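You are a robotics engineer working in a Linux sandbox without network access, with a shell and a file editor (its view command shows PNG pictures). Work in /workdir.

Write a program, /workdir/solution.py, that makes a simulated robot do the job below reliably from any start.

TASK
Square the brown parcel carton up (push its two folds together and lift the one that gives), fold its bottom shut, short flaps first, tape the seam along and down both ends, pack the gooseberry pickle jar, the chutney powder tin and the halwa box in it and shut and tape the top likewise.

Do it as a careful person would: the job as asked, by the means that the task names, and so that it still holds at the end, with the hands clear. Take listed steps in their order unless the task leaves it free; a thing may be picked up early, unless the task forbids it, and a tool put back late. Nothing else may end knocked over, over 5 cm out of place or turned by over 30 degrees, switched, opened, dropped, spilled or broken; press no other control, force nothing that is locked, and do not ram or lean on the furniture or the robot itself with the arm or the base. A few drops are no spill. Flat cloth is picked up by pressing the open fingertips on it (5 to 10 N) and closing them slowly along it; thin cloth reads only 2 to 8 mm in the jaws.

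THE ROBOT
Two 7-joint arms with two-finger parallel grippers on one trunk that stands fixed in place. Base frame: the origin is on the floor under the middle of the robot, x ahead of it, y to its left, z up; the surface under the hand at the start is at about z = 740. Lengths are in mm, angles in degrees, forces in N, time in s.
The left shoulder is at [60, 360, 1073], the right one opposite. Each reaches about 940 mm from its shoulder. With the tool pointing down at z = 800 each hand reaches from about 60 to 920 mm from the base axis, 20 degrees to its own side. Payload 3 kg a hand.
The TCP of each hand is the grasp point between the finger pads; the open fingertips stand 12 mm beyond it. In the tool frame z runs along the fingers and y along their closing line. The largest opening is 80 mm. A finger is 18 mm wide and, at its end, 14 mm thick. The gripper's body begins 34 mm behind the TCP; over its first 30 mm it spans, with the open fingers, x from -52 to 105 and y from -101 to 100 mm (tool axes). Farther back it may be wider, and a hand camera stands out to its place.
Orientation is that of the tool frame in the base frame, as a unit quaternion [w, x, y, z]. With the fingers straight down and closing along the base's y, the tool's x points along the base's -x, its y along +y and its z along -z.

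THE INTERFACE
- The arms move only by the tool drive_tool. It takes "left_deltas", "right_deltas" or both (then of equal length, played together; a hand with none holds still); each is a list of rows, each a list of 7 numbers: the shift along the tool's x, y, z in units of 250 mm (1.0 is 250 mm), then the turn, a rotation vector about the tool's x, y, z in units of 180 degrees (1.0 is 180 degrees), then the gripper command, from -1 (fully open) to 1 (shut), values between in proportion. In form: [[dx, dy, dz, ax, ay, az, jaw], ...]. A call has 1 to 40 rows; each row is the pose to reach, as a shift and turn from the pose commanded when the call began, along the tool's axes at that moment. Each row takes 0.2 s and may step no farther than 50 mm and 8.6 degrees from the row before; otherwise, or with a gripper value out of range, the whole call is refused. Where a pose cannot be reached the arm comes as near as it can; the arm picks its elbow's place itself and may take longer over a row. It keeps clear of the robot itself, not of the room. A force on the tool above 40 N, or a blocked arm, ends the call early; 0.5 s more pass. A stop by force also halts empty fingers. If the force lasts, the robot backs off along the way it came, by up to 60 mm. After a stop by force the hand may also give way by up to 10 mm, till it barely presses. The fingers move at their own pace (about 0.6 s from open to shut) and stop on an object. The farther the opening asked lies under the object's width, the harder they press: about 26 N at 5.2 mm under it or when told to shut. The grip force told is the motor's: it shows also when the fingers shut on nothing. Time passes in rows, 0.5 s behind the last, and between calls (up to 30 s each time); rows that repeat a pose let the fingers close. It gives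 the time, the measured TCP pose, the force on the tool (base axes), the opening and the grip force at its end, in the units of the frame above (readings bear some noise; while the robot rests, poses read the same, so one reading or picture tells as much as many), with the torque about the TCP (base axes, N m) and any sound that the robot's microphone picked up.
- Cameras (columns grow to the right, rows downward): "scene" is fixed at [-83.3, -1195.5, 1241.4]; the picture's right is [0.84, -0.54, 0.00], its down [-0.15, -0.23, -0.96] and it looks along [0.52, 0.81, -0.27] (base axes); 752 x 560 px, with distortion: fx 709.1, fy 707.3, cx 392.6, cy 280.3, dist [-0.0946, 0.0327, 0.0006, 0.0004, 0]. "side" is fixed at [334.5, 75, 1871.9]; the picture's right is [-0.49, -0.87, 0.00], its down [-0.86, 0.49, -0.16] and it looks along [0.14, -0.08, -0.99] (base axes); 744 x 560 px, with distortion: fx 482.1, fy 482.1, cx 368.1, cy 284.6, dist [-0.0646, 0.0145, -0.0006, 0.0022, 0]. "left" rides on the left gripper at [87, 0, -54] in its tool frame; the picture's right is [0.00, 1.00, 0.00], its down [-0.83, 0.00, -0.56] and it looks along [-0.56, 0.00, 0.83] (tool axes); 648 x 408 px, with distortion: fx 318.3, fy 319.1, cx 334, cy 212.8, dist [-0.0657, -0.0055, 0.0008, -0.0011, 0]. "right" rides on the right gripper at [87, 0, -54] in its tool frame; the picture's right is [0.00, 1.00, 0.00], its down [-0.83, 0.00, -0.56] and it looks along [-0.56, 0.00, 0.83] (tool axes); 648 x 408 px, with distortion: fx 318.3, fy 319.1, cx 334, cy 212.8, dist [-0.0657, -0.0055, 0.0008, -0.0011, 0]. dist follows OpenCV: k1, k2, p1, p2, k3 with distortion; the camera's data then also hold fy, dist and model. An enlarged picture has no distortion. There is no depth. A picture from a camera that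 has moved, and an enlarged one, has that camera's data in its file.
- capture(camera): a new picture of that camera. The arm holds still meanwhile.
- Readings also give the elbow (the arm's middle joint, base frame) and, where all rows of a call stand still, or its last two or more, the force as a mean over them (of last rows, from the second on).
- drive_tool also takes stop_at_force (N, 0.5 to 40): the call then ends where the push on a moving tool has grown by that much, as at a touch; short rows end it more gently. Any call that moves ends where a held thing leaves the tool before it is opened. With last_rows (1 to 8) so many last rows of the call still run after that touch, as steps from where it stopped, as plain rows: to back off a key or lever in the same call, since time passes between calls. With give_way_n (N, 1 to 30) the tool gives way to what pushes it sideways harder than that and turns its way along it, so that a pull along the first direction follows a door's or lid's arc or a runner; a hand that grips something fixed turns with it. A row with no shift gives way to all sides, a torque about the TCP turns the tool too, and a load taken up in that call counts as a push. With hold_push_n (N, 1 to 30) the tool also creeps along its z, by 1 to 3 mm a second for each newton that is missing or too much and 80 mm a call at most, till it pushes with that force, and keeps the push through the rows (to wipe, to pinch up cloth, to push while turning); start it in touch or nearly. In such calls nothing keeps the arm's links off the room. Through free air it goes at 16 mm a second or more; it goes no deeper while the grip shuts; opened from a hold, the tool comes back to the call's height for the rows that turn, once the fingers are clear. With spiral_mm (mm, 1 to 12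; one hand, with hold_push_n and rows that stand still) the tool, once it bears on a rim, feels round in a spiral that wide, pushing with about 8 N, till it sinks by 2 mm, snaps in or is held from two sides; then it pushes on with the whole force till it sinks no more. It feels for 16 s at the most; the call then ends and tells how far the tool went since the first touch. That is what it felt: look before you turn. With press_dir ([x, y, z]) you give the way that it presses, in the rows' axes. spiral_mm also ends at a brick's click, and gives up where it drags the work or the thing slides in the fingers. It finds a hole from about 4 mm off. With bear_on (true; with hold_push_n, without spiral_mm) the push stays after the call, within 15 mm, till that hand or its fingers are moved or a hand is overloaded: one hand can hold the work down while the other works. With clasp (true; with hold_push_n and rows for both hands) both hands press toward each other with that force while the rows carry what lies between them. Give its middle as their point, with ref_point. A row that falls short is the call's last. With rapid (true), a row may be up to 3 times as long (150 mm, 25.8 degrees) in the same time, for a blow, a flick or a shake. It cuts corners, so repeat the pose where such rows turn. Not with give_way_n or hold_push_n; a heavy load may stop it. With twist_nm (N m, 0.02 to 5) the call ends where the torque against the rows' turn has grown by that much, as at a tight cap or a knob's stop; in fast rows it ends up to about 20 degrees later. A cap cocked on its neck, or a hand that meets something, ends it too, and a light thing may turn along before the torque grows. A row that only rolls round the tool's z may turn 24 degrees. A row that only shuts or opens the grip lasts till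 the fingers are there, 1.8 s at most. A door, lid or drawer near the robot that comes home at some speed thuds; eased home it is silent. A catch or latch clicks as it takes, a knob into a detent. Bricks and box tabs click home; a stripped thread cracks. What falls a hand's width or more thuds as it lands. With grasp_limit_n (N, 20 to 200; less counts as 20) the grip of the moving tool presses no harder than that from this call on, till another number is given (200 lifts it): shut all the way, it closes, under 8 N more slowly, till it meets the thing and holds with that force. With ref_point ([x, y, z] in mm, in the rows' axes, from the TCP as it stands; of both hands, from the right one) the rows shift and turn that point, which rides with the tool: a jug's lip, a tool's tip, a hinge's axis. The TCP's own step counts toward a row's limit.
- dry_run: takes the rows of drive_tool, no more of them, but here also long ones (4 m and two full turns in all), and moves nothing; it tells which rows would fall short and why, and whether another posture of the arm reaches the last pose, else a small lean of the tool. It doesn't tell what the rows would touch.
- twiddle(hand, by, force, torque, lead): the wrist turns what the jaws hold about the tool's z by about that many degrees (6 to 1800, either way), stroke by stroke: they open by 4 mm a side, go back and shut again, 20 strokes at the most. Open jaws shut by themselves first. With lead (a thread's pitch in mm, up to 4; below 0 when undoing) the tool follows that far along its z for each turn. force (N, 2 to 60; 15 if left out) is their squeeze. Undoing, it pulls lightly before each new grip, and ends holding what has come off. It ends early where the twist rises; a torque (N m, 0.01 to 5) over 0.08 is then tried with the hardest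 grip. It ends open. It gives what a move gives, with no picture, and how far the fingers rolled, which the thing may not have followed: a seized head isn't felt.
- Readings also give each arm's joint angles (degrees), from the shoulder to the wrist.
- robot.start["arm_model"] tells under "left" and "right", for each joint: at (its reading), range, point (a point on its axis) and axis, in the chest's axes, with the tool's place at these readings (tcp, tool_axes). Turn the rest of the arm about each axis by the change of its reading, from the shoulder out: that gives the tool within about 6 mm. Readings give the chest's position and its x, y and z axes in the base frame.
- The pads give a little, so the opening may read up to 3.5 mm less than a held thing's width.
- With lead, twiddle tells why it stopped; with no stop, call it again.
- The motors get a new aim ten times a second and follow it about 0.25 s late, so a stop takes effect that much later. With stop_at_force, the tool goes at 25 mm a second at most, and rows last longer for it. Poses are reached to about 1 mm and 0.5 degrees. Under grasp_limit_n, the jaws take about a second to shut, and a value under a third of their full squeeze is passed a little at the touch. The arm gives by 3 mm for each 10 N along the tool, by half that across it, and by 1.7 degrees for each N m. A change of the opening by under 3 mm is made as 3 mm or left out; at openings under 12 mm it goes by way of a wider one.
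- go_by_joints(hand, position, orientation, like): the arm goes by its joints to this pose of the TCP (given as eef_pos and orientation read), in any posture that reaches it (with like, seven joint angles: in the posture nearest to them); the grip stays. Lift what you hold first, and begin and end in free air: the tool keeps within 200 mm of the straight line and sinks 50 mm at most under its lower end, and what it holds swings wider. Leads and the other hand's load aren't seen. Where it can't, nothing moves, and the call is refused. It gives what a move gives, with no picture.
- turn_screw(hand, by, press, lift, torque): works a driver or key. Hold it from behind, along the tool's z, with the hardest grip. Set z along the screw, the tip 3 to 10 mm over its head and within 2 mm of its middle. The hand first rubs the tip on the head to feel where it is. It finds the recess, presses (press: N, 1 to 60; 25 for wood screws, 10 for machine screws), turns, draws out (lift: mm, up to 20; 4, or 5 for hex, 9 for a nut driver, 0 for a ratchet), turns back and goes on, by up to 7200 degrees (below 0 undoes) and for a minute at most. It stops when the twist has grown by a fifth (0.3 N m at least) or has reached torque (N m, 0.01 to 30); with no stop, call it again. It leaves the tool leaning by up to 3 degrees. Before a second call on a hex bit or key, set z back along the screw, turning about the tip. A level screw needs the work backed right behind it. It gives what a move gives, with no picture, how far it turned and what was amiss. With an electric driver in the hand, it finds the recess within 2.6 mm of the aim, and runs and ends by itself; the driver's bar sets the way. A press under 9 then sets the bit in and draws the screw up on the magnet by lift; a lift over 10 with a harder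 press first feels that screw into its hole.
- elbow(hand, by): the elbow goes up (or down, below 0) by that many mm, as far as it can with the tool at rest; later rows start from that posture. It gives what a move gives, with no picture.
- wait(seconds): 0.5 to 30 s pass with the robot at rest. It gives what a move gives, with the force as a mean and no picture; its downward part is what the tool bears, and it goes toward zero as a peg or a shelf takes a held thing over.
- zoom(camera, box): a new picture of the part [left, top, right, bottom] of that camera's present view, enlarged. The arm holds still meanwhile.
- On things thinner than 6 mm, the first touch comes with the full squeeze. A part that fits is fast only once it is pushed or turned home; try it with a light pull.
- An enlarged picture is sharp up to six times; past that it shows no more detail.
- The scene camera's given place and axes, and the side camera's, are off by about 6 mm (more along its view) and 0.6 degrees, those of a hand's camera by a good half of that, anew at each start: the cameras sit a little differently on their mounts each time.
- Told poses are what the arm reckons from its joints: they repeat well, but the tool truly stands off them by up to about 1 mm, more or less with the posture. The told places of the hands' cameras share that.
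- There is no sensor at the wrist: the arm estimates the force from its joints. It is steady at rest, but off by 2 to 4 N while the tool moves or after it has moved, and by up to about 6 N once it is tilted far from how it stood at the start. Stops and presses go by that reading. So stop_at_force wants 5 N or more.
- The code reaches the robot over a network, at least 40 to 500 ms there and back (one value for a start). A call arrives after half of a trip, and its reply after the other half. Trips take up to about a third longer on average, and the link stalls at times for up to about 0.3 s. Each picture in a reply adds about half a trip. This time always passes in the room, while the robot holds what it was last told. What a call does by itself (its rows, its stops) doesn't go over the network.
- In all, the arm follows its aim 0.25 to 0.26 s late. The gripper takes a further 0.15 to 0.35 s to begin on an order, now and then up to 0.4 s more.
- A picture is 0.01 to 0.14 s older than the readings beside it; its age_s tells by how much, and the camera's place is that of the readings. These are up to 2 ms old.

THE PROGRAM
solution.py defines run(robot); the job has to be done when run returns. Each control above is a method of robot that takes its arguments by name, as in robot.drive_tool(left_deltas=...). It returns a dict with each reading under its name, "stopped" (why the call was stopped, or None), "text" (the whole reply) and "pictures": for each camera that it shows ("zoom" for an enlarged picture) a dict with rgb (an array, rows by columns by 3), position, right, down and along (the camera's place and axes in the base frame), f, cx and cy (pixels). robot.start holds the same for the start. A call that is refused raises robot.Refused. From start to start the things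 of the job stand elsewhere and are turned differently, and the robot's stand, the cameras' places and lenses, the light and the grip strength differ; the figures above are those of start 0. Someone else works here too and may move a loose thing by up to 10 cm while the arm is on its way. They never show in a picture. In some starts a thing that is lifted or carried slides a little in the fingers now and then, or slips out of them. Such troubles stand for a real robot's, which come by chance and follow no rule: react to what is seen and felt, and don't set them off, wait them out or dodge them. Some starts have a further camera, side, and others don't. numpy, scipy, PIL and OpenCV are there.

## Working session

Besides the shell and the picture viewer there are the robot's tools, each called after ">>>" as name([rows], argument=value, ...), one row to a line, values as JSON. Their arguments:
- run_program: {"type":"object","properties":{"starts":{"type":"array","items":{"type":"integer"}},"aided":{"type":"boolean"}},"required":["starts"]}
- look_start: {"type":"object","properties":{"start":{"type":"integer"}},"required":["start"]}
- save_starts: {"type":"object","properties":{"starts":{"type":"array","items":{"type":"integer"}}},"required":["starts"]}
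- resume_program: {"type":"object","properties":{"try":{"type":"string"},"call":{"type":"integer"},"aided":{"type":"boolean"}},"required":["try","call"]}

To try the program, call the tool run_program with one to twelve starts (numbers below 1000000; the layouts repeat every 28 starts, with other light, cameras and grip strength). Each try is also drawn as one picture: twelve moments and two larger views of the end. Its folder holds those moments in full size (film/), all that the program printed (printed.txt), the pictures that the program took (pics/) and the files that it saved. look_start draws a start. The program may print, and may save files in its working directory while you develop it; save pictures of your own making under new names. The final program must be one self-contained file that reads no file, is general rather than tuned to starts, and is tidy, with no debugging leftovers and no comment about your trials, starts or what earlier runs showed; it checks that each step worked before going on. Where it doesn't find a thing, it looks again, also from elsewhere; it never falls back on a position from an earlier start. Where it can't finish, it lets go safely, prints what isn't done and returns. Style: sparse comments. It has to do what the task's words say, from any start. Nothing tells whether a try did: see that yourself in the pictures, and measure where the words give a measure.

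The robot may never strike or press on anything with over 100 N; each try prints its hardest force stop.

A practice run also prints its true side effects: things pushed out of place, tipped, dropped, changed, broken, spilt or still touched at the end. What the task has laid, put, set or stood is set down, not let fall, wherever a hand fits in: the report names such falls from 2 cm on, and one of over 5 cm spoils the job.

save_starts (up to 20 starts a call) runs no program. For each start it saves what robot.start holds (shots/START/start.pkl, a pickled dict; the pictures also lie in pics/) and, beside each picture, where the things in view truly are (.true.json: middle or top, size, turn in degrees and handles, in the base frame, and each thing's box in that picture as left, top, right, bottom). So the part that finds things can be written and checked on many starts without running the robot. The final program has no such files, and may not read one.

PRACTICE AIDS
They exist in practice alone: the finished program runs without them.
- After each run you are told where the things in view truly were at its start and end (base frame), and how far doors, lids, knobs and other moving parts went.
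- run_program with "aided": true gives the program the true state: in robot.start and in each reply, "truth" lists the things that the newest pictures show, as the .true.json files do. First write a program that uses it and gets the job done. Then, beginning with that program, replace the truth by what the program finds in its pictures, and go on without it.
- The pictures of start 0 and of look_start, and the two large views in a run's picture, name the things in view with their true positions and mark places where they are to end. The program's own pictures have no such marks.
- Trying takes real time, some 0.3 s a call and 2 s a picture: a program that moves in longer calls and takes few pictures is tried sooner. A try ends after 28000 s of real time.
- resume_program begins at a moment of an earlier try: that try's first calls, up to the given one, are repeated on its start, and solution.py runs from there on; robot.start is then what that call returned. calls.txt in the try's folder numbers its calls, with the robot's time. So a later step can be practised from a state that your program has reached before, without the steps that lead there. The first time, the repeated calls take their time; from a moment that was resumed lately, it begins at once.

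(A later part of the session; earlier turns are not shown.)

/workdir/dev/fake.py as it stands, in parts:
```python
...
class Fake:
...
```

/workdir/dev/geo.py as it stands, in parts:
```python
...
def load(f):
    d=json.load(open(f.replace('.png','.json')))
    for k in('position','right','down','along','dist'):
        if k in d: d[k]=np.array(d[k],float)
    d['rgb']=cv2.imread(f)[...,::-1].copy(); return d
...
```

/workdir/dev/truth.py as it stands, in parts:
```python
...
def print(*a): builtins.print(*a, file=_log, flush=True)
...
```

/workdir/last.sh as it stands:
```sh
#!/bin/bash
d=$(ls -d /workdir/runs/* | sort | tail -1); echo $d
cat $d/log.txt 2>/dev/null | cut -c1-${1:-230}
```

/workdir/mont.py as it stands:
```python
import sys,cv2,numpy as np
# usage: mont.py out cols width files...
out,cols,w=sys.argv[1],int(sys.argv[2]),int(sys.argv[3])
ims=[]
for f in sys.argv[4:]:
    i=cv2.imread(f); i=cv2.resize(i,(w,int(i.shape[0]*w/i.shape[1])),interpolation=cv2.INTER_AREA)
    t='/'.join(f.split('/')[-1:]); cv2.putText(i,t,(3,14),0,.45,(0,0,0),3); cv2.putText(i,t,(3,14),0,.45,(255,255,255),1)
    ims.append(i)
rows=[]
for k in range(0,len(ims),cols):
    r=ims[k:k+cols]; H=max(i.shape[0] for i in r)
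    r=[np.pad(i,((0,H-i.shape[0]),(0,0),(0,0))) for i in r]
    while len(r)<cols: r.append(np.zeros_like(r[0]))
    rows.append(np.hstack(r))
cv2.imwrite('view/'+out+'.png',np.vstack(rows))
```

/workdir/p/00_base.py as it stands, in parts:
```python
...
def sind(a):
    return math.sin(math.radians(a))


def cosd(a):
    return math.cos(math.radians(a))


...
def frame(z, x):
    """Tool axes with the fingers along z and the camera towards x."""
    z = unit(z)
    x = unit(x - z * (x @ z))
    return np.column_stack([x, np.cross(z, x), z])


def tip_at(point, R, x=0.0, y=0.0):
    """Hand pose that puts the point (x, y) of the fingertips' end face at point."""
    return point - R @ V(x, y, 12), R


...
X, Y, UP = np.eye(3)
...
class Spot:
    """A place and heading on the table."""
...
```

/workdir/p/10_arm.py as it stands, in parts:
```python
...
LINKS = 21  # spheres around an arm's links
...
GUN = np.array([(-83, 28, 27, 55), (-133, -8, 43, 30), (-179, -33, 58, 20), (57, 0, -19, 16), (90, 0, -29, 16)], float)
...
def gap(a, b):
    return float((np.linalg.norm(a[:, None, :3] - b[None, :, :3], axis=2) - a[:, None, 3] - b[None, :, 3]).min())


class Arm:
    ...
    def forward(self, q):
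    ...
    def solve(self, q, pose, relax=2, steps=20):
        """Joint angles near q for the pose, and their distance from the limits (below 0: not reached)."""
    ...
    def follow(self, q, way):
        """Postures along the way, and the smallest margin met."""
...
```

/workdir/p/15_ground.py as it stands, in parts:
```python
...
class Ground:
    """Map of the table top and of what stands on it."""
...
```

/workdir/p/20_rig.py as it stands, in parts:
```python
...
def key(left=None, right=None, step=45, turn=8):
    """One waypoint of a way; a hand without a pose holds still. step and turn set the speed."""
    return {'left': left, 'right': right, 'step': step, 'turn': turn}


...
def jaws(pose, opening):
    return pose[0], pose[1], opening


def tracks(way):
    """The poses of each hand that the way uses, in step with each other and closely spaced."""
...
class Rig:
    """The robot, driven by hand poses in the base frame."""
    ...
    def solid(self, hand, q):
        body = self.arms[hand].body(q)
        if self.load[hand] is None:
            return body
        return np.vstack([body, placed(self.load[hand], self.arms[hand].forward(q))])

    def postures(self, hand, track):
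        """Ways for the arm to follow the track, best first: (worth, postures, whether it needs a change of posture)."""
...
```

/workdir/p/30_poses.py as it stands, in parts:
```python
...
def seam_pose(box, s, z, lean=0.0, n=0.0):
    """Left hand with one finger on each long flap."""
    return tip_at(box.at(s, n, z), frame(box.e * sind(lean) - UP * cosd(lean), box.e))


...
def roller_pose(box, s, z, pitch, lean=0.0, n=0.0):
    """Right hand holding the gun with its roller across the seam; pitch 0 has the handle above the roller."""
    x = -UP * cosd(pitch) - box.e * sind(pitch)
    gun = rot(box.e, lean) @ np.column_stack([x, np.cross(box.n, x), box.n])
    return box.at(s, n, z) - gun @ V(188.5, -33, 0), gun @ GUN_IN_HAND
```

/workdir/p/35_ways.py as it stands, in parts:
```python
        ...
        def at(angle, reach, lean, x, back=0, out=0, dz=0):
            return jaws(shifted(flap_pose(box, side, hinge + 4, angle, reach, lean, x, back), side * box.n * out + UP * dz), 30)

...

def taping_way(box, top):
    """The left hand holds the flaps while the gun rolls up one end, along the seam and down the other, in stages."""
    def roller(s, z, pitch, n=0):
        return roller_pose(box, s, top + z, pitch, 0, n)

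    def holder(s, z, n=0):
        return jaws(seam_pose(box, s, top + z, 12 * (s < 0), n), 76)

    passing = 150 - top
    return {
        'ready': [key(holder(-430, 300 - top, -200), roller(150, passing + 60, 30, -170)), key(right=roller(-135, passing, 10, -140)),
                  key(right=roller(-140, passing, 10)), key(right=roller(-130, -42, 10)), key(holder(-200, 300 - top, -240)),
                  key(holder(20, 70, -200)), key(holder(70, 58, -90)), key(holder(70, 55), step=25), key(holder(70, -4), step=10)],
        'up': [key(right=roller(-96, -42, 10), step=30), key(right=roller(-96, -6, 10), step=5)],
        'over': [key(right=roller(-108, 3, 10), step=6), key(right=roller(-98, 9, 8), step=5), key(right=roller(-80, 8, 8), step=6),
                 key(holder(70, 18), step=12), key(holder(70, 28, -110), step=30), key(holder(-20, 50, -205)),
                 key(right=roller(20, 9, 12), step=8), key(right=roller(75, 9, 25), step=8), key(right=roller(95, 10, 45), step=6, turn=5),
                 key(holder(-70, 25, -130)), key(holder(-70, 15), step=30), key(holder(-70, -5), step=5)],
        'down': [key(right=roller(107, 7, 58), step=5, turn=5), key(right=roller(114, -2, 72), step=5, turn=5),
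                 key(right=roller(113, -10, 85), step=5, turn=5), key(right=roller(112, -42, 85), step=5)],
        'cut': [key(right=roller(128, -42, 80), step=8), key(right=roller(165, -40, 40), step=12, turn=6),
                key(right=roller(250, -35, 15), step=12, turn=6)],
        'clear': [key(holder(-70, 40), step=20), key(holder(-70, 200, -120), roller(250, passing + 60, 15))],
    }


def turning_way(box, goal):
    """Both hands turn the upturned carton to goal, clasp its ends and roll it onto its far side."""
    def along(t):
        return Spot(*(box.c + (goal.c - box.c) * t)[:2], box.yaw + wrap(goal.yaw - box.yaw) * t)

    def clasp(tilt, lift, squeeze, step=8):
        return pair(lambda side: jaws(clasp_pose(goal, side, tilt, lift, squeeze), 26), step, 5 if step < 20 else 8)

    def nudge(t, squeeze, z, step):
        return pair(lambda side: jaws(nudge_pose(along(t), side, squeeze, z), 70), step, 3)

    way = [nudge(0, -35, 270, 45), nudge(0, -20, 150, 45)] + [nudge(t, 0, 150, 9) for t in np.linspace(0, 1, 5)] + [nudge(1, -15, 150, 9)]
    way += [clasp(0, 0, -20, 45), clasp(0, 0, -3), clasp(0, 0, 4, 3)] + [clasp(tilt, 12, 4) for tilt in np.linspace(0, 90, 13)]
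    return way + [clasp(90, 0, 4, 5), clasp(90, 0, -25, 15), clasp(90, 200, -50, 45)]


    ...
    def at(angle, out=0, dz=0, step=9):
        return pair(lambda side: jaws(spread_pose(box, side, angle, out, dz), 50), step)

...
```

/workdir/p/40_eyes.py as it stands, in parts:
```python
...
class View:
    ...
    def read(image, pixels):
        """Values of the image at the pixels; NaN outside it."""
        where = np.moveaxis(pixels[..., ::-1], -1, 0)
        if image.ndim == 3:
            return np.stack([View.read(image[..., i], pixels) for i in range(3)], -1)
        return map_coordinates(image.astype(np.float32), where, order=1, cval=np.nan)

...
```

```bash
cd /workdir; ./last.sh 200; d=$(ls -d runs/* | tail -1); sed -n 48,56p $d/calls.txt
```

```text
/workdir/runs/069_start21
== 6 fold the long bottom flaps #48 t0 real0
   #49 t151 go_by right 0 L[ 0.9 -1.8  0.1] 0 R[-1.5  0.3  0. ] 0   q[ -30.    9.   32.  105.   12.  103. -154.]
  #58 fit (455.4,-102.4,245.7) th87 up s78 l51 q0.98 from(10.4,-2.7,0.2) err(-1.0,0.8,0.1) true th87 up bb=52 fb=49 lb=89 rb=89
== 7 tape the bottom #58 t177 real41
   #60 t183 go_by right 0 L[ 0.  -2.5  0.3] 30 R[-1.   0.1  0.7] 30   q[ 45. -14. -50. 114.  86.  58. -79.]
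   #61 t186 go_by right 0 L[-1.4  0.9  0.8] 30 R[ 0.2  1.1 -0.7] 30   q[  90.   30. -104.  134.   54.   71.  -59.]
   #62 t187 go_by right 0 L[-0.9  0.3 -0.7] 30 R[0.6 0.8 0.1] 30   q[ 112.   52. -130.  144.   38.   78.  -49.]
gun 0.9177491664886475 0.9032258064516129
  #66 gun (520.6,-381.6,9.4) (0.3,-1.7,-0.6)
gun 0.2391591407846967 0.8823529411764706
  #69 gun None None
   #71 t204 go_by left 0 L[0.1 1.5 0.6] 30 R[ 0.6  0.8 -4.2] 22   q[-59.  -2.  60. 135.   6.  87.  19.]
   #72 t205 go_by left 0 L[ 0.3  1.  -2. ] 30 R[ 0.6  1.1 -5.2] 22   q[-43. -30.  32. 139.  25.  76.  42.]
   #73 t209 go_by right 0 L[ 0.3  0.1 -2.2] 30 R[-0.7  2.1 -5.7] 22   q[ 55.  35. -86.  98.  59. 171. -40.]
   #74 t212 go_by right 0 L[ 0.4 -0.2  1.9] 30 R[ 0.6  0.2 -5.5] 22   q[-34. -34.  19. 145.  28. 141. -16.]
  #77 entered (1.0,-0.9,-0.1) th87 bb=52 fb=49 ft=1 lb=89 rb=89 rt=0 L[ 1.3 -0.6  1.2] 76 R[-1.   0.2 -5.7] 22
  #79 ready (1.0,-0.9,-0.1) th87 bb=85 bt=2 fb=85 ft=1 lb=90 lt=-0 rb=90 rt=0 L[ 2.1  0.1 10.9] 75 R[-0.6  1.7 -6.6] 22
   #80 t224 drive  2 L[ 1.1 -0.9 10.9] 75 R[ 1.6  5.9 -6.9] 23 heard: rip 
  #81 up0 L(71,-0,189) R(-102,-0,132) heard: rip (1.2,-0.9,-0.1) th87 bb=85 bt=2 fb=85 ft=1 lb=90 lt=-0 rb=90 rt=0 L[ 1.1 -0.9 10.9] 75 R[ 1.6  5.9 -6.9] 23
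  #84 up1 L(72,-0,189) R(-100,0,167)  (1.2,-0.9,-0.1) th87 bb=85 bt=2 fb=85 ft=1 lb=90 lt=-0 rb=90 rt=0 L[ 0.6 -1.2 11.9] 75 R[ 1.8  3.5 -7.3] 23
  #86 over0 L(71,-0,189) R(-110,0,177)  (1.0,-1.0,-0.2) th87 bb=85 bt=2 fb=85 ft=1 lb=90 lt=-0 rb=90 rt=0 L[-0.4 -0.6 12.4] 75 R[-0.5  0.2 -4.7] 22
  #88 over1 L(72,-0,189) R(-104,1,182)  (1.2,-0.9,-0.1) th87 bb=85 bt=2 fb=85 ft=1 lb=90 rb=90 rt=0 L[ 0.2 -1.3 11.6] 76 R[ 1.1  4.  -6.2] 22
  #90 over2 L(71,-0,188) R(-86,0,181)  (1.2,0.3,-0.9) th88 bb=86 bt=2 fb=86 ft=1 lb=90 lt=-0 rb=90 rt=0 L[ 0.6 -1.1 10.3] 76 R[ 2.   5.5 -3.6] 24
  #92 over3 L(70,-1,206) R(-83,1,182)  (3.8,0.6,-1.5) th89 bb=60 bt=1 fb=60 ft=1 lb=88 lt=-0 rb=88 rt=0 L[ 2.1 -0.9  0.8] 77 R[ 1.   2.4 -1.7] 24
  #94 over4 L(71,-112,216) R(-80,1,181)  (22.0,-85.5,-23.4) th90 bb=57 bt=0 fb=50 ft=2 lb=88 rb=87 rt=0 L[ 0.9 -0.9  0.4] 77 R[ 1.5 -0.6 -4.8] 22
   #95 t234 drive  3 L[-0.6 -0.5  0. ] 76 R[ 2.4  0.2 -4.6] 22 heard: snap 
  #96 over5 L(-22,-207,237) R(-80,1,181) heard: snap (-27.9,-135.0,-35.7) th90 bb=50 bt=0 fb=48 ft=2 lb=87 rb=87 rt=0 L[-0.6 -0.5  0. ] 76 R[ 2.4  0.2 -4.6] 22
  #98 over6 L(-22,-206,237) R(21,1,183)  (-10.5,-146.2,-50.8) th90 bb=49 bt=0 fb=48 ft=1 lb=87 rb=87 rt=0 L[1.4 0.6 0.2] 76 R[-0.8  0.7 -5.1] 22
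  #100 over7 L(-22,-206,237) R(76,1,182)  (-10.5,-146.2,-50.8) th90 bb=49 bt=0 fb=48 ft=1 lb=87 rb=87 rt=0 L[0.9 0.3 2.3] 76 R[ 0.2  0.  -4.5] 22
  #102 over8 L(-22,-206,237) R(95,-1,184)  (-10.5,-146.2,-50.8) th90 bb=49 bt=0 fb=48 ft=1 lb=87 rb=87 rt=0 L[1.4 1.3 0.6] 76 R[-1.   1.6 -3.8] 22
  #104 over9 L(-72,-131,212) R(96,-0,183)  (-64.9,-89.3,-51.6) th90 bb=49 bt=0 fb=69 ft=1 lb=88 rb=88 rt=0 L[0.5 0.9 1. ] 76 R[-2.   1.3 -4.2] 22
  #106 over10 L(-72,-1,202) R(96,0,183)  (-67.3,38.5,-51.6) th90 bb=49 bt=0 fb=78 ft=1 lb=89 rb=89 rt=0 L[-0.3  0.8  1.9] 77 R[-1.9  1.4 -4.4] 22
  #109 over11 L(-71,-1,187) R(96,-0,184)  (-66.0,39.0,-51.5) th89 bb=52 bt=2 fb=90 ft=0 lb=90 rb=90 rt=0 L[-3.4  1.2 15.4] 76 R[-1.5  1.3 -4.5] 22
  #111 down0 L(-72,-1,187) R(108,1,180)  (-66.5,38.8,-51.5) th89 bb=52 bt=2 fb=90 ft=0 lb=90 rb=90 rt=0 L[-2.1  0.8 14.9] 76 R[ 1.1  3.1 -4.4] 22
  #113 down1 L(-72,-1,187) R(114,2,171)  (-66.5,38.8,-51.5) th89 bb=52 bt=2 fb=90 ft=0 lb=90 rb=90 rt=0 L[-1.7  0.9 16.1] 76 R[ 0.4  0.7 -4.1] 22
  #115 down2 L(-72,-1,187) R(113,1,164)  (-66.5,38.8,-51.5) th89 bb=52 bt=2 fb=90 ft=0 lb=90 rb=90 rt=0 L[-1.5  1.4 16.1] 76 R[ 0.7 -0.1 -4.8] 22
  #118 down3 L(-72,-1,187) R(112,1,131)  (-66.5,38.8,-51.5) th89 bb=52 bt=2 fb=90 ft=0 lb=90 rb=90 rt=0 L[-1.2  0.7 15.5] 76 R[ 0.8  0.9 -3.5] 22
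  #120 cut0 L(-72,-1,187) R(128,2,132)  (-66.5,38.8,-51.5) th89 bb=52 bt=2 fb=90 ft=0 lb=90 rb=90 rt=0 L[-0.7  0.7 15.5] 76 R[-0.5 -1.  -7. ] 22
  #122 cut1 L(-72,-1,187) R(165,0,134)  (-66.5,38.8,-51.5) th89 bb=52 bt=2 fb=90 ft=0 lb=90 rb=90 rt=0 L[-0.9  0.7 15.4] 76 R[ 0.6 -0.3 -6.4] 22
  #125 cut2 L(-72,-1,187) R(250,0,139)  (-66.5,38.8,-51.5) th89 bb=52 bt=2 fb=90 ft=0 lb=90 rb=90 rt=0 L[-0.4  0.6 14.7] 76 R[ 0.   0.6 -5.1] 22
  #127 clear0 L(-71,-2,227) R(250,0,139)  (-60.8,43.2,-52.2) th89 bb=51 bt=1 fb=56 ft=1 lb=88 rb=87 rt=0 L[ 0.5  1.5 -1.4] 76 R[ 0.1  1.  -4.5] 22
  #130 clear1 L(-73,-120,386) R(250,0,209)  (-60.8,43.2,-52.2) th89 bb=51 bt=1 fb=52 ft=1 lb=87 rb=87 rt=0 L[ 1.9  1.2 -1. ] 76 R[ 0.5  0.5 -6.8] 22
== end #130 t270 real256
48 147.0 s capture
49 151.1 s go_by_joints
50 151.2 s dry_run
51 155.3 s drive_tool
52 163.9 s drive_tool
53 172.5 s drive_tool
54 172.8 s dry_run
55 175.5 s drive_tool
56 176.6 s wait
```

```bash
cd /workdir; ls -t runs | wc -l; grep -l "snap" runs/*/printed.txt runs/*/log.txt 2>/dev/null; for f in $(grep -l "rip" runs/*/printed.txt runs/*/log.txt 2>/dev/null); do echo $f $(grep -o "rip" $f | wc -l); done; wc -l exp3.py gun.py kt*.py
```

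```text
69
runs/040_start21/log.txt
runs/043_start21/log.txt
runs/069_start21/log.txt
runs/003_start0/printed.txt 2
runs/012_start21/log.txt 2
runs/022_start21/log.txt 4
runs/026_start21/log.txt 2
runs/032_start21/log.txt 1
runs/033_start21/log.txt 1
runs/035_start21/log.txt 1
runs/036_start21/log.txt 4
runs/037_start21/log.txt 5
runs/038_start21/log.txt 1
runs/041_start21/log.txt 3
runs/044_start21/log.txt 4
runs/052_start21/log.txt 1
runs/055_start21/log.txt 2
runs/057_start21/log.txt 2
runs/069_start21/log.txt 2
   23 exp3.py
   25 gun.py
   13 kt.py
    9 kt10.py
   30 kt2.py
   21 kt3.py
   14 kt4.py
   13 kt5.py
   19 kt6.py
   13 kt7.py
   15 kt8.py
   17 kt9.py
  212 total
```

```bash
cd /workdir; for r in 036 037 041 044; do echo "=== $r"; cut -c1-190 runs/${r}_start21/log.txt | head -24; awk '/^def run/,0' runs/${r}_start21/solution.py | tail -22 | cut -c1-200; done
```

```text
=== 036
[463.9 -86.  740. ] [-0.5 -0.9 -0. ] [ 0.9 -0.5  0. ] 88.6
press [ 537.9   33.1 1048.2] F [ 1.9  4.8 -5.3] T [0.66, -0.2, 0.64] w 22.8 20.5  c[-44.   19.5  14.4] h[ 44.5  -2.1 -14.7] [] 
press FL [ 0.8 -1.3  8.1] FR [ 1.9  4.8 -5.3] [404.0, -47.0, 861.0] -122.0 90 bb=88 bt=2 bw=91 fb=89 ft=4 lb=90 lw=89 rb=90 rt=0 rw=89 
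up [ 537.7   32.9 1077.3] F [ 1.6  2.5 -9.3] T [0.89, 0.06, 0.5] w 22.8 19.8  c[-42.8  19.4  14.9] h[ 44.6  -2.5 -13.9] [] 
up FL [ 0.6 -1.8  8.1] FR [ 1.6  2.5 -9.3] [404.0, -47.0, 861.0] -122.0 90 bb=88 bt=2 bw=91 fb=89 ft=4 lb=90 lw=89 rb=90 rt=0 rw=89 
["right joints allow a turn about the tool's z of: [60.0, -310.0]", 'stops so far: 1, the hardest at 40 N']
corner [ 533.4   25.9 1113.8] F [ 1.9  2.5 -1.1] T [0.56, -0.17, 0.5] w 22.4 19.8  c[-44.1  18.5  15.4] h[ 43.9  -1.3 -14.3] ['heard: rip'] 
corner FL [ 0.6 -1.4  7.3] FR [ 1.9  2.5 -1.1] [404.0, -47.0, 861.0] -122.0 90 bb=89 bt=2 bw=91 fb=90 ft=4 lb=90 lw=89 rb=90 rt=0 rw=89 
["right joints allow a turn about the tool's z of: [50.0, -310.0]", 'heard: rip', 'stops so far: 1, the hardest at 40 N']
top [ 513.9   -7.2 1112.8] F [0.1 2.5 2.2] T [-0.05, 0.02, 0.71] w 22.0 20.5  c[-44.9  17.5  15.2] h[ 44.1  -0.  -13.7] ['heard: rip'] 
top FL [ 1.5 -1.   7.2] FR [0.1 2.5 2.2] [404.0, -47.0, 861.0] -122.0 90 bb=90 bt=2 bw=91 fb=90 ft=4 lb=90 lw=89 rb=90 rt=0 rw=89 
["right joints allow a turn about the tool's z of: [60.0, -310.0]", 'heard: rip', 'stops so far: 1, the hardest at 40 N']
def run(robot):
    b=Bot(robot); c,e,n,th=ufit(alltr(b)); print(c,e,n,th)
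    M=toolM(18); G=lambda s,z,ps,y=0:gunpose(c+e*s+n*y+UP*(174+z),e,ps,M)
    def arc(s0,a0,a1,r,p0,p1,k=6): return [G(s0+r*sind(a),r*cosd(a),p) for a,p in zip(np.linspace(a0,a1,k),np.linspace(p0,p1,k))]
    b.go(right=[G(-107,-55,0)],step=3); gstate(b,'press'); state(b,'press')
    b.go(right=[G(-107,-25,0)],step=6); gstate(b,'up'); state(b,'up'); print(sounds(b))
    b.go(right=[G(-107,0,0)]+arc(-98,-90,0,9,0,0),step=6); gstate(b,'corner'); state(b,'corner'); print(sounds(b))
    b.go(right=[G(-60,8,0)],step=6); gstate(b,'top'); state(b,'top'); print(sounds(b))
    zoom_at(b,'side',c+UP*174-e*80,120)
    zoom_at(b,'scene',c+UP*200-e*80,100)
=== 037
[463.8 -86.  740. ] [-0.5 -0.9  0. ] [ 0.9 -0.5 -0. ] 88.7
left off FL [ 1.8 -2.1 -0.7] FR [-0.1  1.1  3. ] [404.0, -47.0, 861.0] -122.0 90 bb=90 bw=91 fb=90 ft=4 lb=90 lt=-0 lw=89 rb=90 rt=0 rw=89 
qL[-28. -50.  76. 143.  55.  66.  70.] qR[-17.  37.  49.  88.  36. 102.  63.]
top [ 453.  -102.2 1116.8] F [ 1.5  3.4 15.9] T [0.78, -0.03, 0.67] w 22.0 19.9  c[-44.8  17.4  14.5] h[ 43.9  -0.3 -14.2] ['heard: rip, rip'] 
top FL [ 0.1 -0.6  1. ] FR [ 1.5  3.4 15.9] [404.0, -47.0, 861.0] -122.0 90 bb=90 bw=91 fb=90 ft=4 lb=90 lt=-0 lw=89 rb=90 rt=0 rw=89 
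top [ 392.2 -200.5 1105.2] F [0.3 2.5 0.1] T [0.51, -0.06, 0.67] w 22.8 19.4  c[-42.   20.   14.9] h[ 45.4  -2.3 -14.6] ['heard: rip, rip, rip'] 
top FL [ 0.7 -1.4  0.7] FR [0.3 2.5 0.1] [404.0, -48.0, 861.0] -122.0 90 bb=90 bw=91 fb=90 ft=3 lb=90 lt=-0 lw=89 rb=90 rt=0 rw=89 
['gooseberry pickle jar', 'chutney powder tin', 'halwa box', 'blue tape gun']
qL[-28. -50.  76. 143.  55.  66.  70.] qR[-48.  -1.  48. 127.  44. 116.   8.]
hold FL [0.3 0.6 9.5] FR [-0.2  0.4 -1.8] [405.0, -48.0, 861.0] -122.0 90 bb=90 bt=3 bw=91 fb=90 ft=2 lb=90 lt=-0 lw=89 rb=90 rw=89 
qL[-72. -50. 105. 114.  55.  64.  66.] qR[-48.  -1.  49. 127.  44. 116.   8.]
def run(robot):
    b=Bot(robot); c,e,n,th=ufit(alltr(b)); print(c,e,n,th)
    M=toolM(18); G=lambda s,z,ps,y=0:gunpose(c+e*s+n*y+UP*(174+z),e,ps,M)
    def arc(s0,a0,a1,r,p0,p1,k=6): return [G(s0+r*sind(a),r*cosd(a),p) for a,p in zip(np.linspace(a0,a1,k),np.linspace(p0,p1,k))]
    R=frame(-UP,e); P=lambda s,z,y=0:(c+e*s+n*y+UP*(174+z+12),R)
    b.go(left=[P(70,15),P(70,25,-100),P(-20,50,-170)],step=20); state(b,'left off'); print(qs(b))
    b.go(right=[G(20,8,10)],step=10); gstate(b,'top'); state(b,'top')
    b.go(right=[G(85,8,25)],step=10); gstate(b,'top'); T=state(b,'top'); print([k for k in T if 'carton' not in k or 'tape' in k]); print(qs(b))
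    zoom_at(b,'side',c+UP*174,150)
    b.go(left=[P(-60,25,-100),P(-60,15)],step=20); b.go(left=[P(-60,-2)],step=5); state(b,'hold');print(qs(b))
    zoom_at(b,'scene',c+UP*200+e*80,120)
=== 041
[465.  -86.9 740. ] [-0.5 -0.9  0. ] [ 0.9 -0.5 -0. ] 88.7
118 R [ 0.2  0.1 -3.8] L [ 0.2 -0.6 15.9] T 0.14 22.0 [] None
qL[-78. -43. 108. 115.  60.  65.  59.] qR[-60.  30.  35. 139.  20. 102. -77.]
116 R [ 0.8  0.3 -4. ] L [ 0.1 -0.9 16.2] T 0.04 22.0 [] None
114 R [ 3.4 -0.2 -4.2] L [-1.3 -1.3 16.2] T 0.11 22.0 [] None
113 R [ 5.5  0.1 -4. ] L [-2.1 -1.  14.6] T 0.26 22.0 ['heard: rip'] None
112 R [ 6.2 -0.5 -4.4] L [-2.7 -0.2 14.5] T 0.04 22.0 [] None
 FL [ 1.2  2.4 14.5] FR [-3.7 -5.  -4.4] [406.0, -47.0, 863.0] -122.0 90 bb=90 bt=3 bw=91 fb=90 ft=2 lb=90 lt=-0 lw=89 rb=90 rw=89 
-20 R [ 6.1  0.5 -2.6] L [-3.9  0.1 14.3] T 0.06 22.0 ['heard: rip'] None
-30 R [ 5.9 -0.4 -3.2] L [-3.4  0.9 13.5] T 0.03 22.0 [] None
-40 R [ 6.  -0.3 -2.5] L [-3.9  1.1 13.4] T 0.08 22.0 ['heard: rip'] None
-50 R [ 7.6  0.2 -1.8] L [-3.3  1.4 13.2] T 0.1 22.0 [] None
-60 R [ 8.4 -0.6 -1.7] L [-3.6  0.7 12.8] T 0.02 22.0 [] None
 FL [ 2.5  2.7 12.8] FR [-4.9 -6.8 -1.7] [407.0, -47.0, 861.0] -121.0 90 bb=90 bt=3 bw=91 fb=90 ft=2 lb=90 lt=-0 lw=89 rb=90 rw=89 
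off R [-0.5 -1.  -4.2] L [-3.7  0.1 12.8] T 0.11 22.0 [] None
off R [-1.9  0.7 -5.4] L [-3.6  0.5 13.2] T -0.1 22.0 [] None
left off FL [ 1.4 -1.  -1.7] FR [ 1.3  0.9 -4.8] [406.0, -47.0, 861.0] -121.0 90 bb=90 bw=91 fb=90 ft=2 lb=90 lt=-0 lw=89 rb=90 rt=0 rw=89 
def run(robot):
    b=Bot(robot); c,e,n,th=ufit(alltr(b)); print(c,e,n,th)
    M=toolM(18); G=lambda s,z,ps,y=0:gunpose(c+e*s+n*y+UP*(174+z),e,ps,M)
    def st(tag):
        F=b.F('right'); L=b.F('left'); print(tag,'R',V(F@e,F@n,F[2]),'L',V(L@e,L@n,L[2]),'T',round(V(*b.last['right_torque'])@n,2),b.last['right_grip_width'],[l for l in b.last['text'].split('\n') if 
    b.go(left=[(b.cmd['left'][0]-UP*3,)])
    b.go(right=[G(118,-4,70),G(118,-6,80),G(118,-8,90),G(118,-10,98)],step=16); st('118'); print(qs(b))
    for s in(116,114,113,112):
        b.go(right=[G(s,-10,98)],step=6); st(s)
    state(b)
    for z in(-20,-30,-40,-50,-60):
        b.go(right=[G(112,z,98)],step=6); st(z)
    state(b)
    b.go(right=[G(125,-60,98)],step=6); st('off')
    b.go(right=[G(150,-60,90)],step=6); st('off')
    b.go(left=[(b.cmd['left'][0]+UP*30,),(b.cmd['left'][0]+UP*30-n*180,)]); state(b,'left off')
    b.go(left=[look_pose(c-n*230+e*170+UP*260,c+e*110+UP*150,UP)])
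    zoom_at(b,'left',c+UP*140+e*110,90)
=== 044
[459.  -82.9 740. ] [-0.6 -0.8  0. ] [ 0.8 -0.6 -0. ] 88.6
free R [-2.5 -1.1 -6. ] L [-0.5  0.  14.6] T 0.07 22.0 [] None
-118 R [-1.8 -0.9 -4.8] L [ 0.2  0.5 14.6] T -0.06 22.0 [] None
-115 R [-3.  -0.5 -5.6] L [-0.   0.2 14.6] T 0.21 22.0 [] None
-113 R [-4.7 -0.1 -6.5] L [ 0.1  0.4 14.8] T 0.72 22.0 [] None
-111 R [-5.  -0.3 -6.8] L [ 0.2 -0.2 14.9] T 0.88 22.0 [] None
-109 R [-5.1 -0.7 -6. ] L [ 0.7  1.  14.6] T 0.77 22.0 [] None
-106 R [-5.7  0.7 -5.7] L [ 0.1  0.3 14.8] T 0.96 22.4 [] None
-103 R [-4.3  0.3 -6.1] L [-0.2 -0.1 15.2] T 0.77 22.8 [] None
-99 R [-4.4 -0.3 -5.9] L [ 0.2  0.5 15. ] T 0.82 23.2 [] None
-95 R [-5.3 -0.6 -4.4] L [ 0.2  0.2 14.9] T 0.75 23.6 ['heard: rip'] None
pried [ 524.4   11.3 1061.9] F [ 2.5  4.7 -4.4] T [0.72, -0.28, 0.57] w 23.6 19.6  c[-42.8  21.5  13.8] h[ 44.6  -4.2 -13.7] ['heard: rip'] 
free R [ 0.5  0.3 -6.8] L [ 0.   0.1 14.7] T 0.34 22.0 [] None
free [ 543.1   37.2 1079.1] F [ 0.  -0.6 -6.8] T [0.42, 0.01, 0.28] w 22.0 19.5  c[-46.   17.4  14.9] h[ 42.9   0.  -13.6] [] 
quick R [-4.8 -1.  -3.5] L [-0.4 -0.3 15. ] T 0.88 23.2 [] None
free R [ 0.2  0.8 -5.4] L [ 0.2  0.5 15.4] T 0.13 22.0 [] None
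free [ 549.8   46.8 1094.5] F [ 0.6 -0.6 -5.4] T [0.35, 0.28, 0.49] w 22.0 20.0  c[-47.4  17.6  15.4] h[ 41.4  -0.3 -13.8] [] 
quicker R [-6.7  0.9 -3.6] L [-1.2 -0.4 14.6] T 0.67 23.6 ['heard: rip'] None
quicker [ 524.6   11.9 1095. ] F [ 4.6  5.  -3.6] T [0.71, -0.15, 0.69] w 23.6 19.9  c[-47.1  20.6  14.3] h[ 41.4  -4.1 -13.8] ['heard: rip'] 
free R [ 0.3  0.2 -4.7] L [ 0.3  0.9 14.2] T 0.05 22.0 [] None
free [ 549.8   47.3 1094.2] F [ 0.  -0.4 -4.7] T [0.06, 0.0, 0.44] w 22.0 20.1  c[-49.1  17.   15.6] h[ 40.8   0.2 -13.3] [] 
 FL [ 0.6 -0.8 14.2] FR [ 0.  -0.4 -4.7] [401.0, -41.0, 861.0] -125.0 90 bb=90 bt=1 bw=91 fb=90 ft=2 lb=90 lw=89 rb=90 rt=0 rw=89 
def run(robot):
    b=Bot(robot); c,e,n,th=ufit(alltr(b)); print(c,e,n,th)
    M=toolM(18); G=lambda s,z,ps,y=0:gunpose(c+e*s+n*y+UP*(174+z),e,ps,M)
    b.go(left=[(b.cmd['left'][0]-UP*4,)],right=[G(-122,-42,4)],step=10); st(b,e,'free')
    for s in(-118,-115,-113,-111,-109,-106,-103,-99,-95):
        b.go(right=[G(s,-42,4)]); st(b,e,s)
    gstate(b,'pried')
    b.go(right=[G(-128,-25,4)],step=10); st(b,e,'free'); gstate(b,'free')
    b.go(right=[G(-100,-25,4)],step=30); st(b,e,'quick')
    b.go(right=[G(-140,-10,4)],step=10); st(b,e,'free'); gstate(b,'free')
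    b.go(right=[G(-95,-10,4)],step=48); st(b,e,'quicker'); gstate(b,'quicker')
    b.go(right=[G(-140,-10,4)],step=10); st(b,e,'free'); gstate(b,'free'); state(b)
```

```bash
cd /workdir; python3 - <<'E'
s=open('p/35_ways.py').read()
a=s.index("def taping_way"); b=s.index("def turning_way")
new='''def taping_way(box, top, rake=-45):
    """The left hand holds the flaps while the gun rolls up one end, along the seam and down the other, in stages."""
    def roller(s, z, pitch, n=0, step=45):
        return key(right=roller_pose(box, s, top + z, pitch, 0, n), step=step, turn=8 if step > 20 else 5)

    def holder(s, z, n=0, step=45):
        return key(jaws(seam_pose(box, s, top + z, 12 * (s < 0), n), 54), step=step)

    passing = 150 - top
    return {
        'ready': [key(holder(-430, 300 - top, -200)['left'], roller(150, passing + 60, 30, -170)['right']), roller(-135, passing, 10, -140),
                  roller(-140, passing, 10), roller(-130, -48, 10), holder(-200, 300 - top, -240),
                  holder(20, 70, -200), holder(70, 58, -90), holder(70, 55, 0, 25), holder(70, -5, 0, 10), roller(-130, -48, rake)],
        'up': [roller(-118, -48, rake, 0, 12), roller(-109, -48, rake, 0, 3), roller(-109, -4, rake, 0, 5)],
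        'over': [roller(-108, 5, rake * 0.8, 0, 5), roller(-100, 9, rake * 0.4, 0, 12), roller(-88, 8, 8, 0, 12), roller(-70, 8, 8, 0, 6)],
        'along': [holder(70, 20, 0, 12), holder(70, 28, -110, 30), holder(-20, 50, -205),
                  roller(20, 9, 12, 0, 8), roller(75, 9, 25, 0, 8), roller(95, 10, 45, 0, 6),
                  holder(-70, 25, -130), holder(-70, 15, 0, 30), holder(-70, -5, 0, 5)],
        'down': [roller(107, 7, 58, 0, 5), roller(114, -2, 72, 0, 5), roller(113, -10, 85, 0, 5), roller(112, -48, 85, 0, 5)],
        'cut': [roller(128, -48, 80, 0, 8), roller(165, -40, 40, 0, 12), roller(250, -35, 15, 0, 12)],
        'clear': [holder(-70, 40, 0, 20), key(holder(-70, 200, -120)['left'], roller(250, passing + 60, 15)['right'])],
    }


'''
open('p/35_ways.py','w').write(s[:a]+new+s[b:])
E
cat > dev/s8.py <<'E'
exec(open('/workdir/dev/fake.py').read().split("if __name__")[0])
NAMES=['sh']*5+['up']*3+['elb']*3+['fore']*7+['wr']*3+['fing']*9+['palm']*14+['bump','cam','cam','cam']+['neck']*4+['gun']*5
def rate(a):
    x,y,yaw,top,rake=a; r=Fake(21); rig=Rig(r,Ground()); b=Spot(x,y,yaw); rig.load['right']=GUN
    w=sum(taping_way(b,top,rake).values(),[]); tr=tracks(w); ch={}
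    for h in tr: ch[h]=[(rig.arms[h].follow(qs[0],tr[h])[1],[rig.solid(h,q) for q in qs],qs) for _,qs,_ in rig.postures(h,tr[h])]
    lg=lambda p,q:min(gap(p[:LINKS],q),gap(p,q[:LINKS]))
    l,rr=max(((l,rr) for l in ch['left'] for rr in ch['right']),key=lambda t:min(t[0][0],t[1][0],(min(lg(p,q) for p,q in zip(t[0][1],t[1][1]))-15)/2)+.05*(t[0][0]+t[1][0]))
    loc=lambda p:f'({(p-b.c)@b.e:.0f},{(p-b.c)@b.n:.0f},{p[2]-740-top:.0f})'
    i=int(np.argmin([lg(p,q) for p,q in zip(l[1],rr[1])])); p,q=l[1][i],rr[1][i]
    D=np.linalg.norm(p[:,None,:3]-q[None,:,:3],axis=2)-p[:,None,3]-q[None,:,3]; D[LINKS:,LINKS:]=999; u,v=np.unravel_index(D.argmin(),D.shape)
    A=rig.arms['right']; M=np.array([np.minimum(q-A.low,A.high-q) for q in rr[2]]); k,j=np.unravel_index(M.argmin(),M.shape)
    return f'{a} L{l[0]:.0f} R{rr[0]:.0f} j{j+1}@{loc(tr["right"][k][0])} hands{min(gap(p[LINKS:],q[LINKS:]) for p,q in zip(l[1],rr[1])):.0f} link{D.min():.0f} {NAMES[u]}-{NAMES[v]} L{loc(tr["left"][i][0])} R{loc(tr["right"][i][0])} low{min((q[6:,2]-q[6:,3]).min() for q in rr[1])-740:.0f}'
with Pool(2) as p:
    for o in p.imap(rate,eval(sys.argv[1])): print(o)
E
export OMP_NUM_THREADS=1; time python3 dev/s8.py "[(x,y,yaw,top,r) for x,y,yaw in ((470,-110,242),(530,-130,236),(590,-130,228)) for top in (174,106) for r in (10,-30,-45,-55)]"
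```

```text
(470, -110, 242, 174, 10) L22 R22 j4@(216,-170,216) hands16 link25 neck-fore L(70,0,67) R(-130,-0,143) low75
(470, -110, 242, 174, -30) L22 R-83 j6@(128,-162,204) hands-1 link-88 wr-elb L(70,0,7) R(-241,-0,99) low75
(470, -110, 242, 174, -45) L22 R-134 j6@(128,-162,204) hands-1 link-88 neck-fore L(70,0,7) R(-247,-0,82) low75
(470, -110, 242, 174, -55) L22 R-124 j4@(-234,-0,77) hands16 link-89 wr-elb L(70,-110,40) R(-76,0,199) low52
(470, -110, 242, 106, 10) L21 R22 j4@(216,-170,284) hands16 link35 neck-fore L(70,0,67) R(-130,-0,143) low7
(470, -110, 242, 106, -30) L21 R-99 j4@(-253,0,99) hands16 link-87 wr-elb L(70,0,7) R(-212,0,114) low7
(470, -110, 242, 106, -45) L21 R-131 j6@(128,-162,272) hands9 link-92 neck-fore L(70,0,7) R(-245,0,138) low7
(470, -110, 242, 106, -55) L21 R-184 j6@(128,-162,272) hands-7 link-82 wr-elb L(70,-90,70) R(-130,-0,143) low7
(530, -130, 236, 174, 10) L9 R27 j4@(216,-170,216) hands16 link20 neck-fore L(70,0,67) R(-130,-0,143) low75
(530, -130, 236, 174, -30) L34 R-126 j4@(-212,-0,114) hands16 link-89 wr-elb L(70,-90,70) R(-130,-0,143) low39
(530, -130, 236, 174, -45) L34 R-183 j6@(128,-162,204) hands-23 link-97 neck-fore L(70,0,7) R(-142,-0,189) low75
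(530, -130, 236, 174, -55) L33 R-223 j4@(-199,-0,99) hands-23 link-90 neck-fore L(70,0,7) R(-130,-0,190) low48
(530, -130, 236, 106, 10) L32 R27 j4@(216,-170,284) hands16 link29 neck-fore L(70,0,67) R(-130,-0,143) low7
(530, -130, 236, 106, -30) L32 R-128 j6@(128,-162,272) hands-21 link-90 neck-fore L(70,0,37) R(-130,-0,143) low7
(530, -130, 236, 106, -45) L31 R-317 j4@(-208,-0,103) hands57 link-61 fore-elb L(70,0,7) R(-208,-0,103) low-64
(530, -130, 236, 106, -55) L31 R-319 j4@(-199,-0,99) hands-16 link-103 fore-elb L(70,0,7) R(-234,-0,77) low-65
(590, -130, 228, 174, 10) L16 R11 j4@(-140,-0,167) hands16 link25 neck-fore L(70,0,67) R(-130,0,143) low75
(590, -130, 228, 174, -30) L27 R-182 j4@(-171,0,128) hands16 link-79 wr-fore L(70,0,67) R(-130,0,143) low9
(590, -130, 228, 174, -45) L27 R-199 j4@(-169,-0,123) hands16 link-79 wr-fore L(70,-37,35) R(-76,0,199) low5
(590, -130, 228, 174, -55) L27 R-404 j4@(-164,0,121) hands55 link-92 fore-elb L(70,0,7) R(-199,0,99) low75
(590, -130, 228, 106, 10) L29 R11 j4@(-140,-0,235) hands16 link24 neck-fore L(70,0,67) R(-130,0,143) low7
(590, -130, 228, 106, -30) L35 R-183 j4@(-171,0,128) hands-23 link-79 neck-fore L(70,-37,35) R(-76,0,199) low-61
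(590, -130, 228, 106, -45) L35 R-252 j4@(-169,-0,123) hands-47 link-84 wr-fore L(70,0,7) R(-169,-0,123) low0
(590, -130, 228, 106, -55) L36 R-416 j3@(-199,0,99) hands55 link-61 elb-gun L(70,0,7) R(-199,0,99) low3
real	0m32.562s
user	1m2.747s
sys	0m0.180s
```

```bash
cd /workdir; cat > dev/s9.py <<'E'
exec(open('/workdir/dev/fake.py').read().split("if __name__")[0])
NAMES=['sh']*5+['up']*3+['elb']*3+['fore']*7+['wr']*3+['fing']*9+['palm']*14+['bump','cam','cam','cam']+['neck']*4+['gun']*5
RAKE,TOP=int(sys.argv[2]),int(sys.argv[3])
def rate(a):
    x,y,yaw=a; r=Fake(21); rig=Rig(r,Ground()); b=Spot(x,y,yaw); rig.load['right']=GUN; top=TOP
    R=[roller_pose(b,s,top+z,p) for s,z,p in((-130,-48,RAKE),(-109,-4,RAKE),(-100,9,RAKE*.5),(-70,8,5),(20,9,12),(95,10,45),(114,-2,72),(112,-48,80),(165,-40,40),(250,-35,15))]
    rr=[(rig.arms['right'].follow(qs[0],R)[1],[rig.solid('right',q) for q in qs],qs) for _,qs,_ in rig.postures('right',R)]
    if not rr or max(m for m,_,_ in rr)<0: return f'{max([m for m,_,_ in rr]+[-99]):4.0f}        '
    best=(-999,)
    for flip in (1,-1):
        L=[tip_at(b.at(s,0,top),frame(b.e*sind(l)-UP*cosd(l),flip*b.e)) for s,l in((70,0),(-70,12))]
        for _,qs,_ in rig.postures('left',L):
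            ml=rig.arms['left'].follow(qs[0],L)[1]; A,B=[rig.solid('left',q) for q in qs]
            for m,S,_ in rr:
                g=min([min(gap(A[:LINKS],q),gap(A,q[:LINKS])) for q in S[:4]]+[min(gap(B[:LINKS],q),gap(B,q[:LINKS])) for q in S[5:]])
                hg=min([gap(A,q) for q in S[:4]]+[gap(B,q) for q in S[5:]])
                own=min(gap(q[18:],q[:5]) for q in S)
                best=max(best,(min(m,ml,(g-15)/2,hg,own/2),m,g,flip))
    return f'{best[0]:4.0f}/{best[1]:2.0f}/{best[2]:3.0f}{"+-"[best[3]<0]}'
P=eval(sys.argv[1]); YAWS=eval(sys.argv[4])
builtins.print('          ',''.join(f'{y:^13d}' for y in YAWS))
with Pool(2) as p:
    for x,y in P: builtins.print((x,y),' '.join(p.map(rate,[(x,y,w) for w in YAWS])),flush=True)
E
export OMP_NUM_THREADS=1; time python3 dev/s9.py "[(x,y) for x in (450,520,590) for y in (-40,-120,-200)]" -35 174 "range(240,361,15)"
```

```text
                240          255          270          285          300          315          330          345          360     
(450, -40)  -99          -99          -99          -93          -99          -99          -99          -99          -99        
(450, -120)  -78          -86          -67          -85          -69          -99          -99          -99          -99        
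(450, -200)   -7          -60/ 1/-60-  -50/17/-50+  -28/32/-28-  -79          -87          -99          -99          -99        
(520, -40)  -99          -99          -99          -99          -99          -99          -99          -99          -99        
(520, -120)  -99          -99          -99          -99          -99          -99          -99          -99          -99        
(520, -200)  -98          -99          -83          -99          -99          -99          -99          -99          -99        
(590, -40)  -99          -99          -99          -99          -99          -99          -99          -99          -99        
(590, -120)  -99          -99          -99          -99          -99          -99          -99          -99          -99        
(590, -200)  -99          -99          -99          -99          -99          -99          -99          -99          -99        
real	0m17.156s
user	0m31.430s
sys	0m0.275s
```

```bash
cd /workdir; python3 mont.py a 2 640 runs/069_start21/pics/*_right.png 2>/dev/null; ls runs/069_start21/pics/ | grep right.png
```

```text
066_right.png
079_right.png
088_right.png
091_right.png
```

View /workdir/view/a.png

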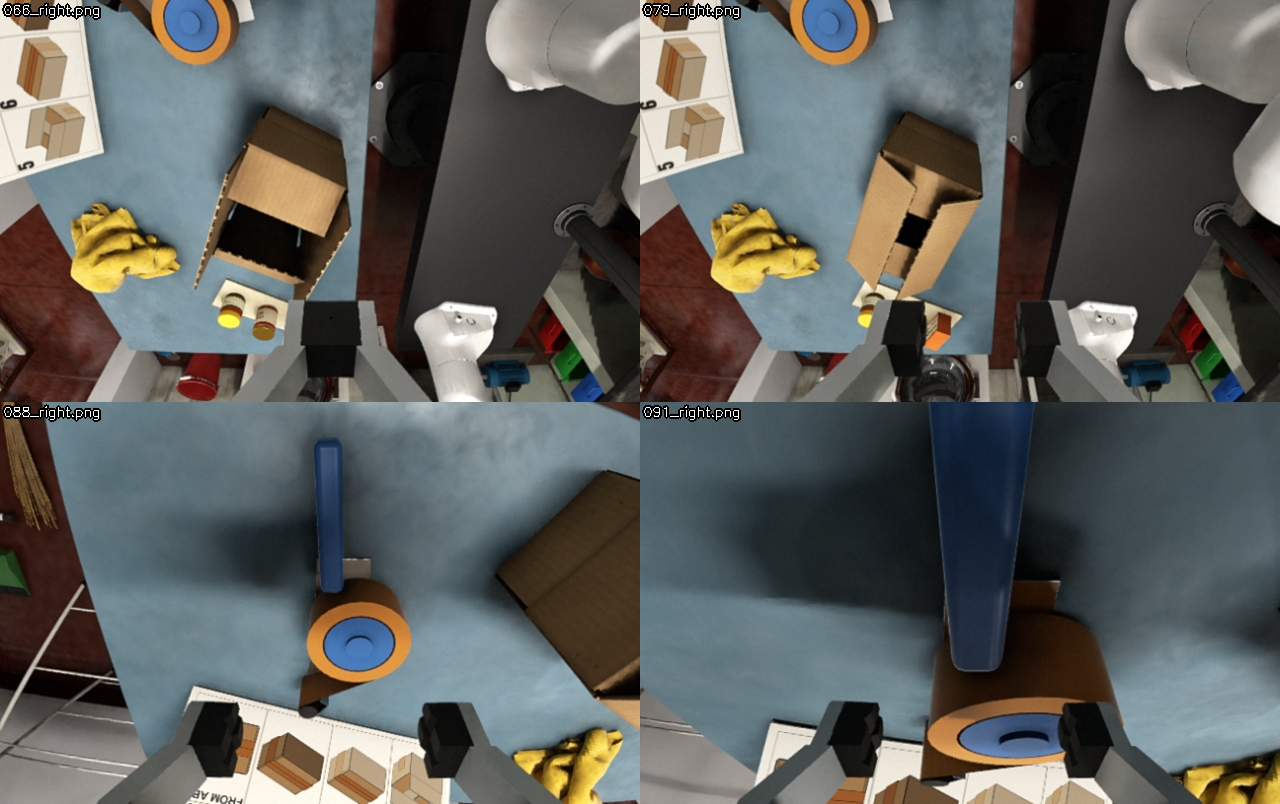

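```bash
cd /workdir; cat > dev/s10.py <<'E'
exec(open('/workdir/dev/fake.py').read().split("if __name__")[0])
r=Fake(21); A=r.arms['right']; print(A.low,A.high); p,R,P,ax=A.forward(r.q['right']); print((P-p)@R, np.linalg.norm(P[3]-P[0]),np.linalg.norm(P[4]-P[3]))
x,y,yaw,rake=eval(sys.argv[1]); b=Spot(x,y,yaw); top=174
rng=np.random.default_rng(0)
for s,z,pp in((-130,-48,rake),(-100,9,rake*.5),(-70,8,5),(20,9,12),(95,10,45),(112,-48,80),(250,-35,15)):
    pose=roller_pose(b,s,top+z,pp); S=[A.solve(rng.uniform(A.low,A.high),pose,relax=25,steps=60) for _ in range(60)]
    S=sorted(S,key=lambda t:-t[1]); out=[]
    for q,m in S:
        if m>0 and all(abs(q-o).max()>40 for o,_ in out): out.append((q,m))
    print((s,z,pp),pose[0].round(),' '.join(f'{q.round().astype(int)}{m:.0f}' for q,m in out[:3]))
E
python3 dev/s10.py "520,-120,270,-35";  python3 dev/s10.py "520,-120,310,-35"
```

```text
[-164.  -99. -164.   27. -164.  -33. -209.] [164.  99. 164. 174. 164. 179. 119.]
[[ 419.1 -283.   -69. ]
 [ 419.1 -283.   -69. ]
 [ 430.8 -289.3 -384.7]
 [ 362.5 -243.2 -388.2]
 [  73.1  -49.  -207. ]
 [  73.1  -49.  -207. ]
 [   0.    -0.1 -100. ]] 326.58513757860516 392.7559165690568
(-130, -48, -35) [ 520.  145. 1001.] 
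(-100, 9, -17.5) [ 520.   68. 1093.] 
(-70, 8, 5) [ 520.  -34. 1113.] [ -8  68  73  53   2 134  67]26 [  9  52  27  51  28 139  46]24 [ 39  55 -38  45  63 154  29]18
(20, 9, 12) [ 520. -147. 1114.] [-22  52  59  71  10 134  43]44 [ 22  38 -12  67  32 145  12]34 [-136  -49  129   63   44  155   -4]24
(95, 10, 45) [ 520. -325. 1081.] [-48  57  67  80   1 137   8]42 [ -7  35   5  79  16 142 -28]37 [ 130  -64 -106   80   -1  137   14]34
(112, -48, 80) [ 520. -412.  931.] [-30  57  26  74   2 138 -57]41 [  6  57 -24  72  17 143 -86]36 [ 133  -71 -125   73   -8  139  -36]28
(250, -35, 15) [ 520. -387. 1070.] [ -4  34   0  79   1 140 -14]39 [-38  44  48  78  -8 141  10]38 [ 25  41 -40  78   8 141 -34]38
[-164.  -99. -164.   27. -164.  -33. -209.] [164.  99. 164. 174. 164. 179. 119.]
[[ 419.1 -283.   -69. ]
 [ 419.1 -283.   -69. ]
 [ 430.8 -289.3 -384.7]
 [ 362.5 -243.2 -388.2]
 [  73.1  -49.  -207. ]
 [  73.1  -49.  -207. ]
 [   0.    -0.1 -100. ]] 326.58513757860516 392.7559165690568
(-130, -48, -35) [ 350.   83. 1001.] [ 44  61  22  47  -2 149  54]20 [ 67  62 -27  45  19 152  30]18 [ 29  74  62  45 -20 152  76]18
(-100, 9, -17.5) [ 399.   24. 1093.] [ 34  51  25  51  -3 153  36]24 [ 59  50 -21  51   9 154  11]24 [-111  -56  137   49   15  156   -2]22
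(-70, 8, 5) [ 464.  -54. 1113.] [ 37  46   1  52  -2 154  -6]25 [ 59  52 -40  51   8 155 -29]24 [-121  -53  139   51    8  155  -30]24
(20, 9, 12) [ 537. -141. 1114.] [-132  -59  136   42   -1  156  -53]15 [ 50  60 -49  42   0 156 -55]15 [ 32  54  -6  40 -15 158 -33]13
(95, 10, 45) [ 652. -277. 1081.] 
(112, -48, 80) [ 708. -344.  931.] 
(250, -35, 15) [ 692. -324. 1070.] 
```

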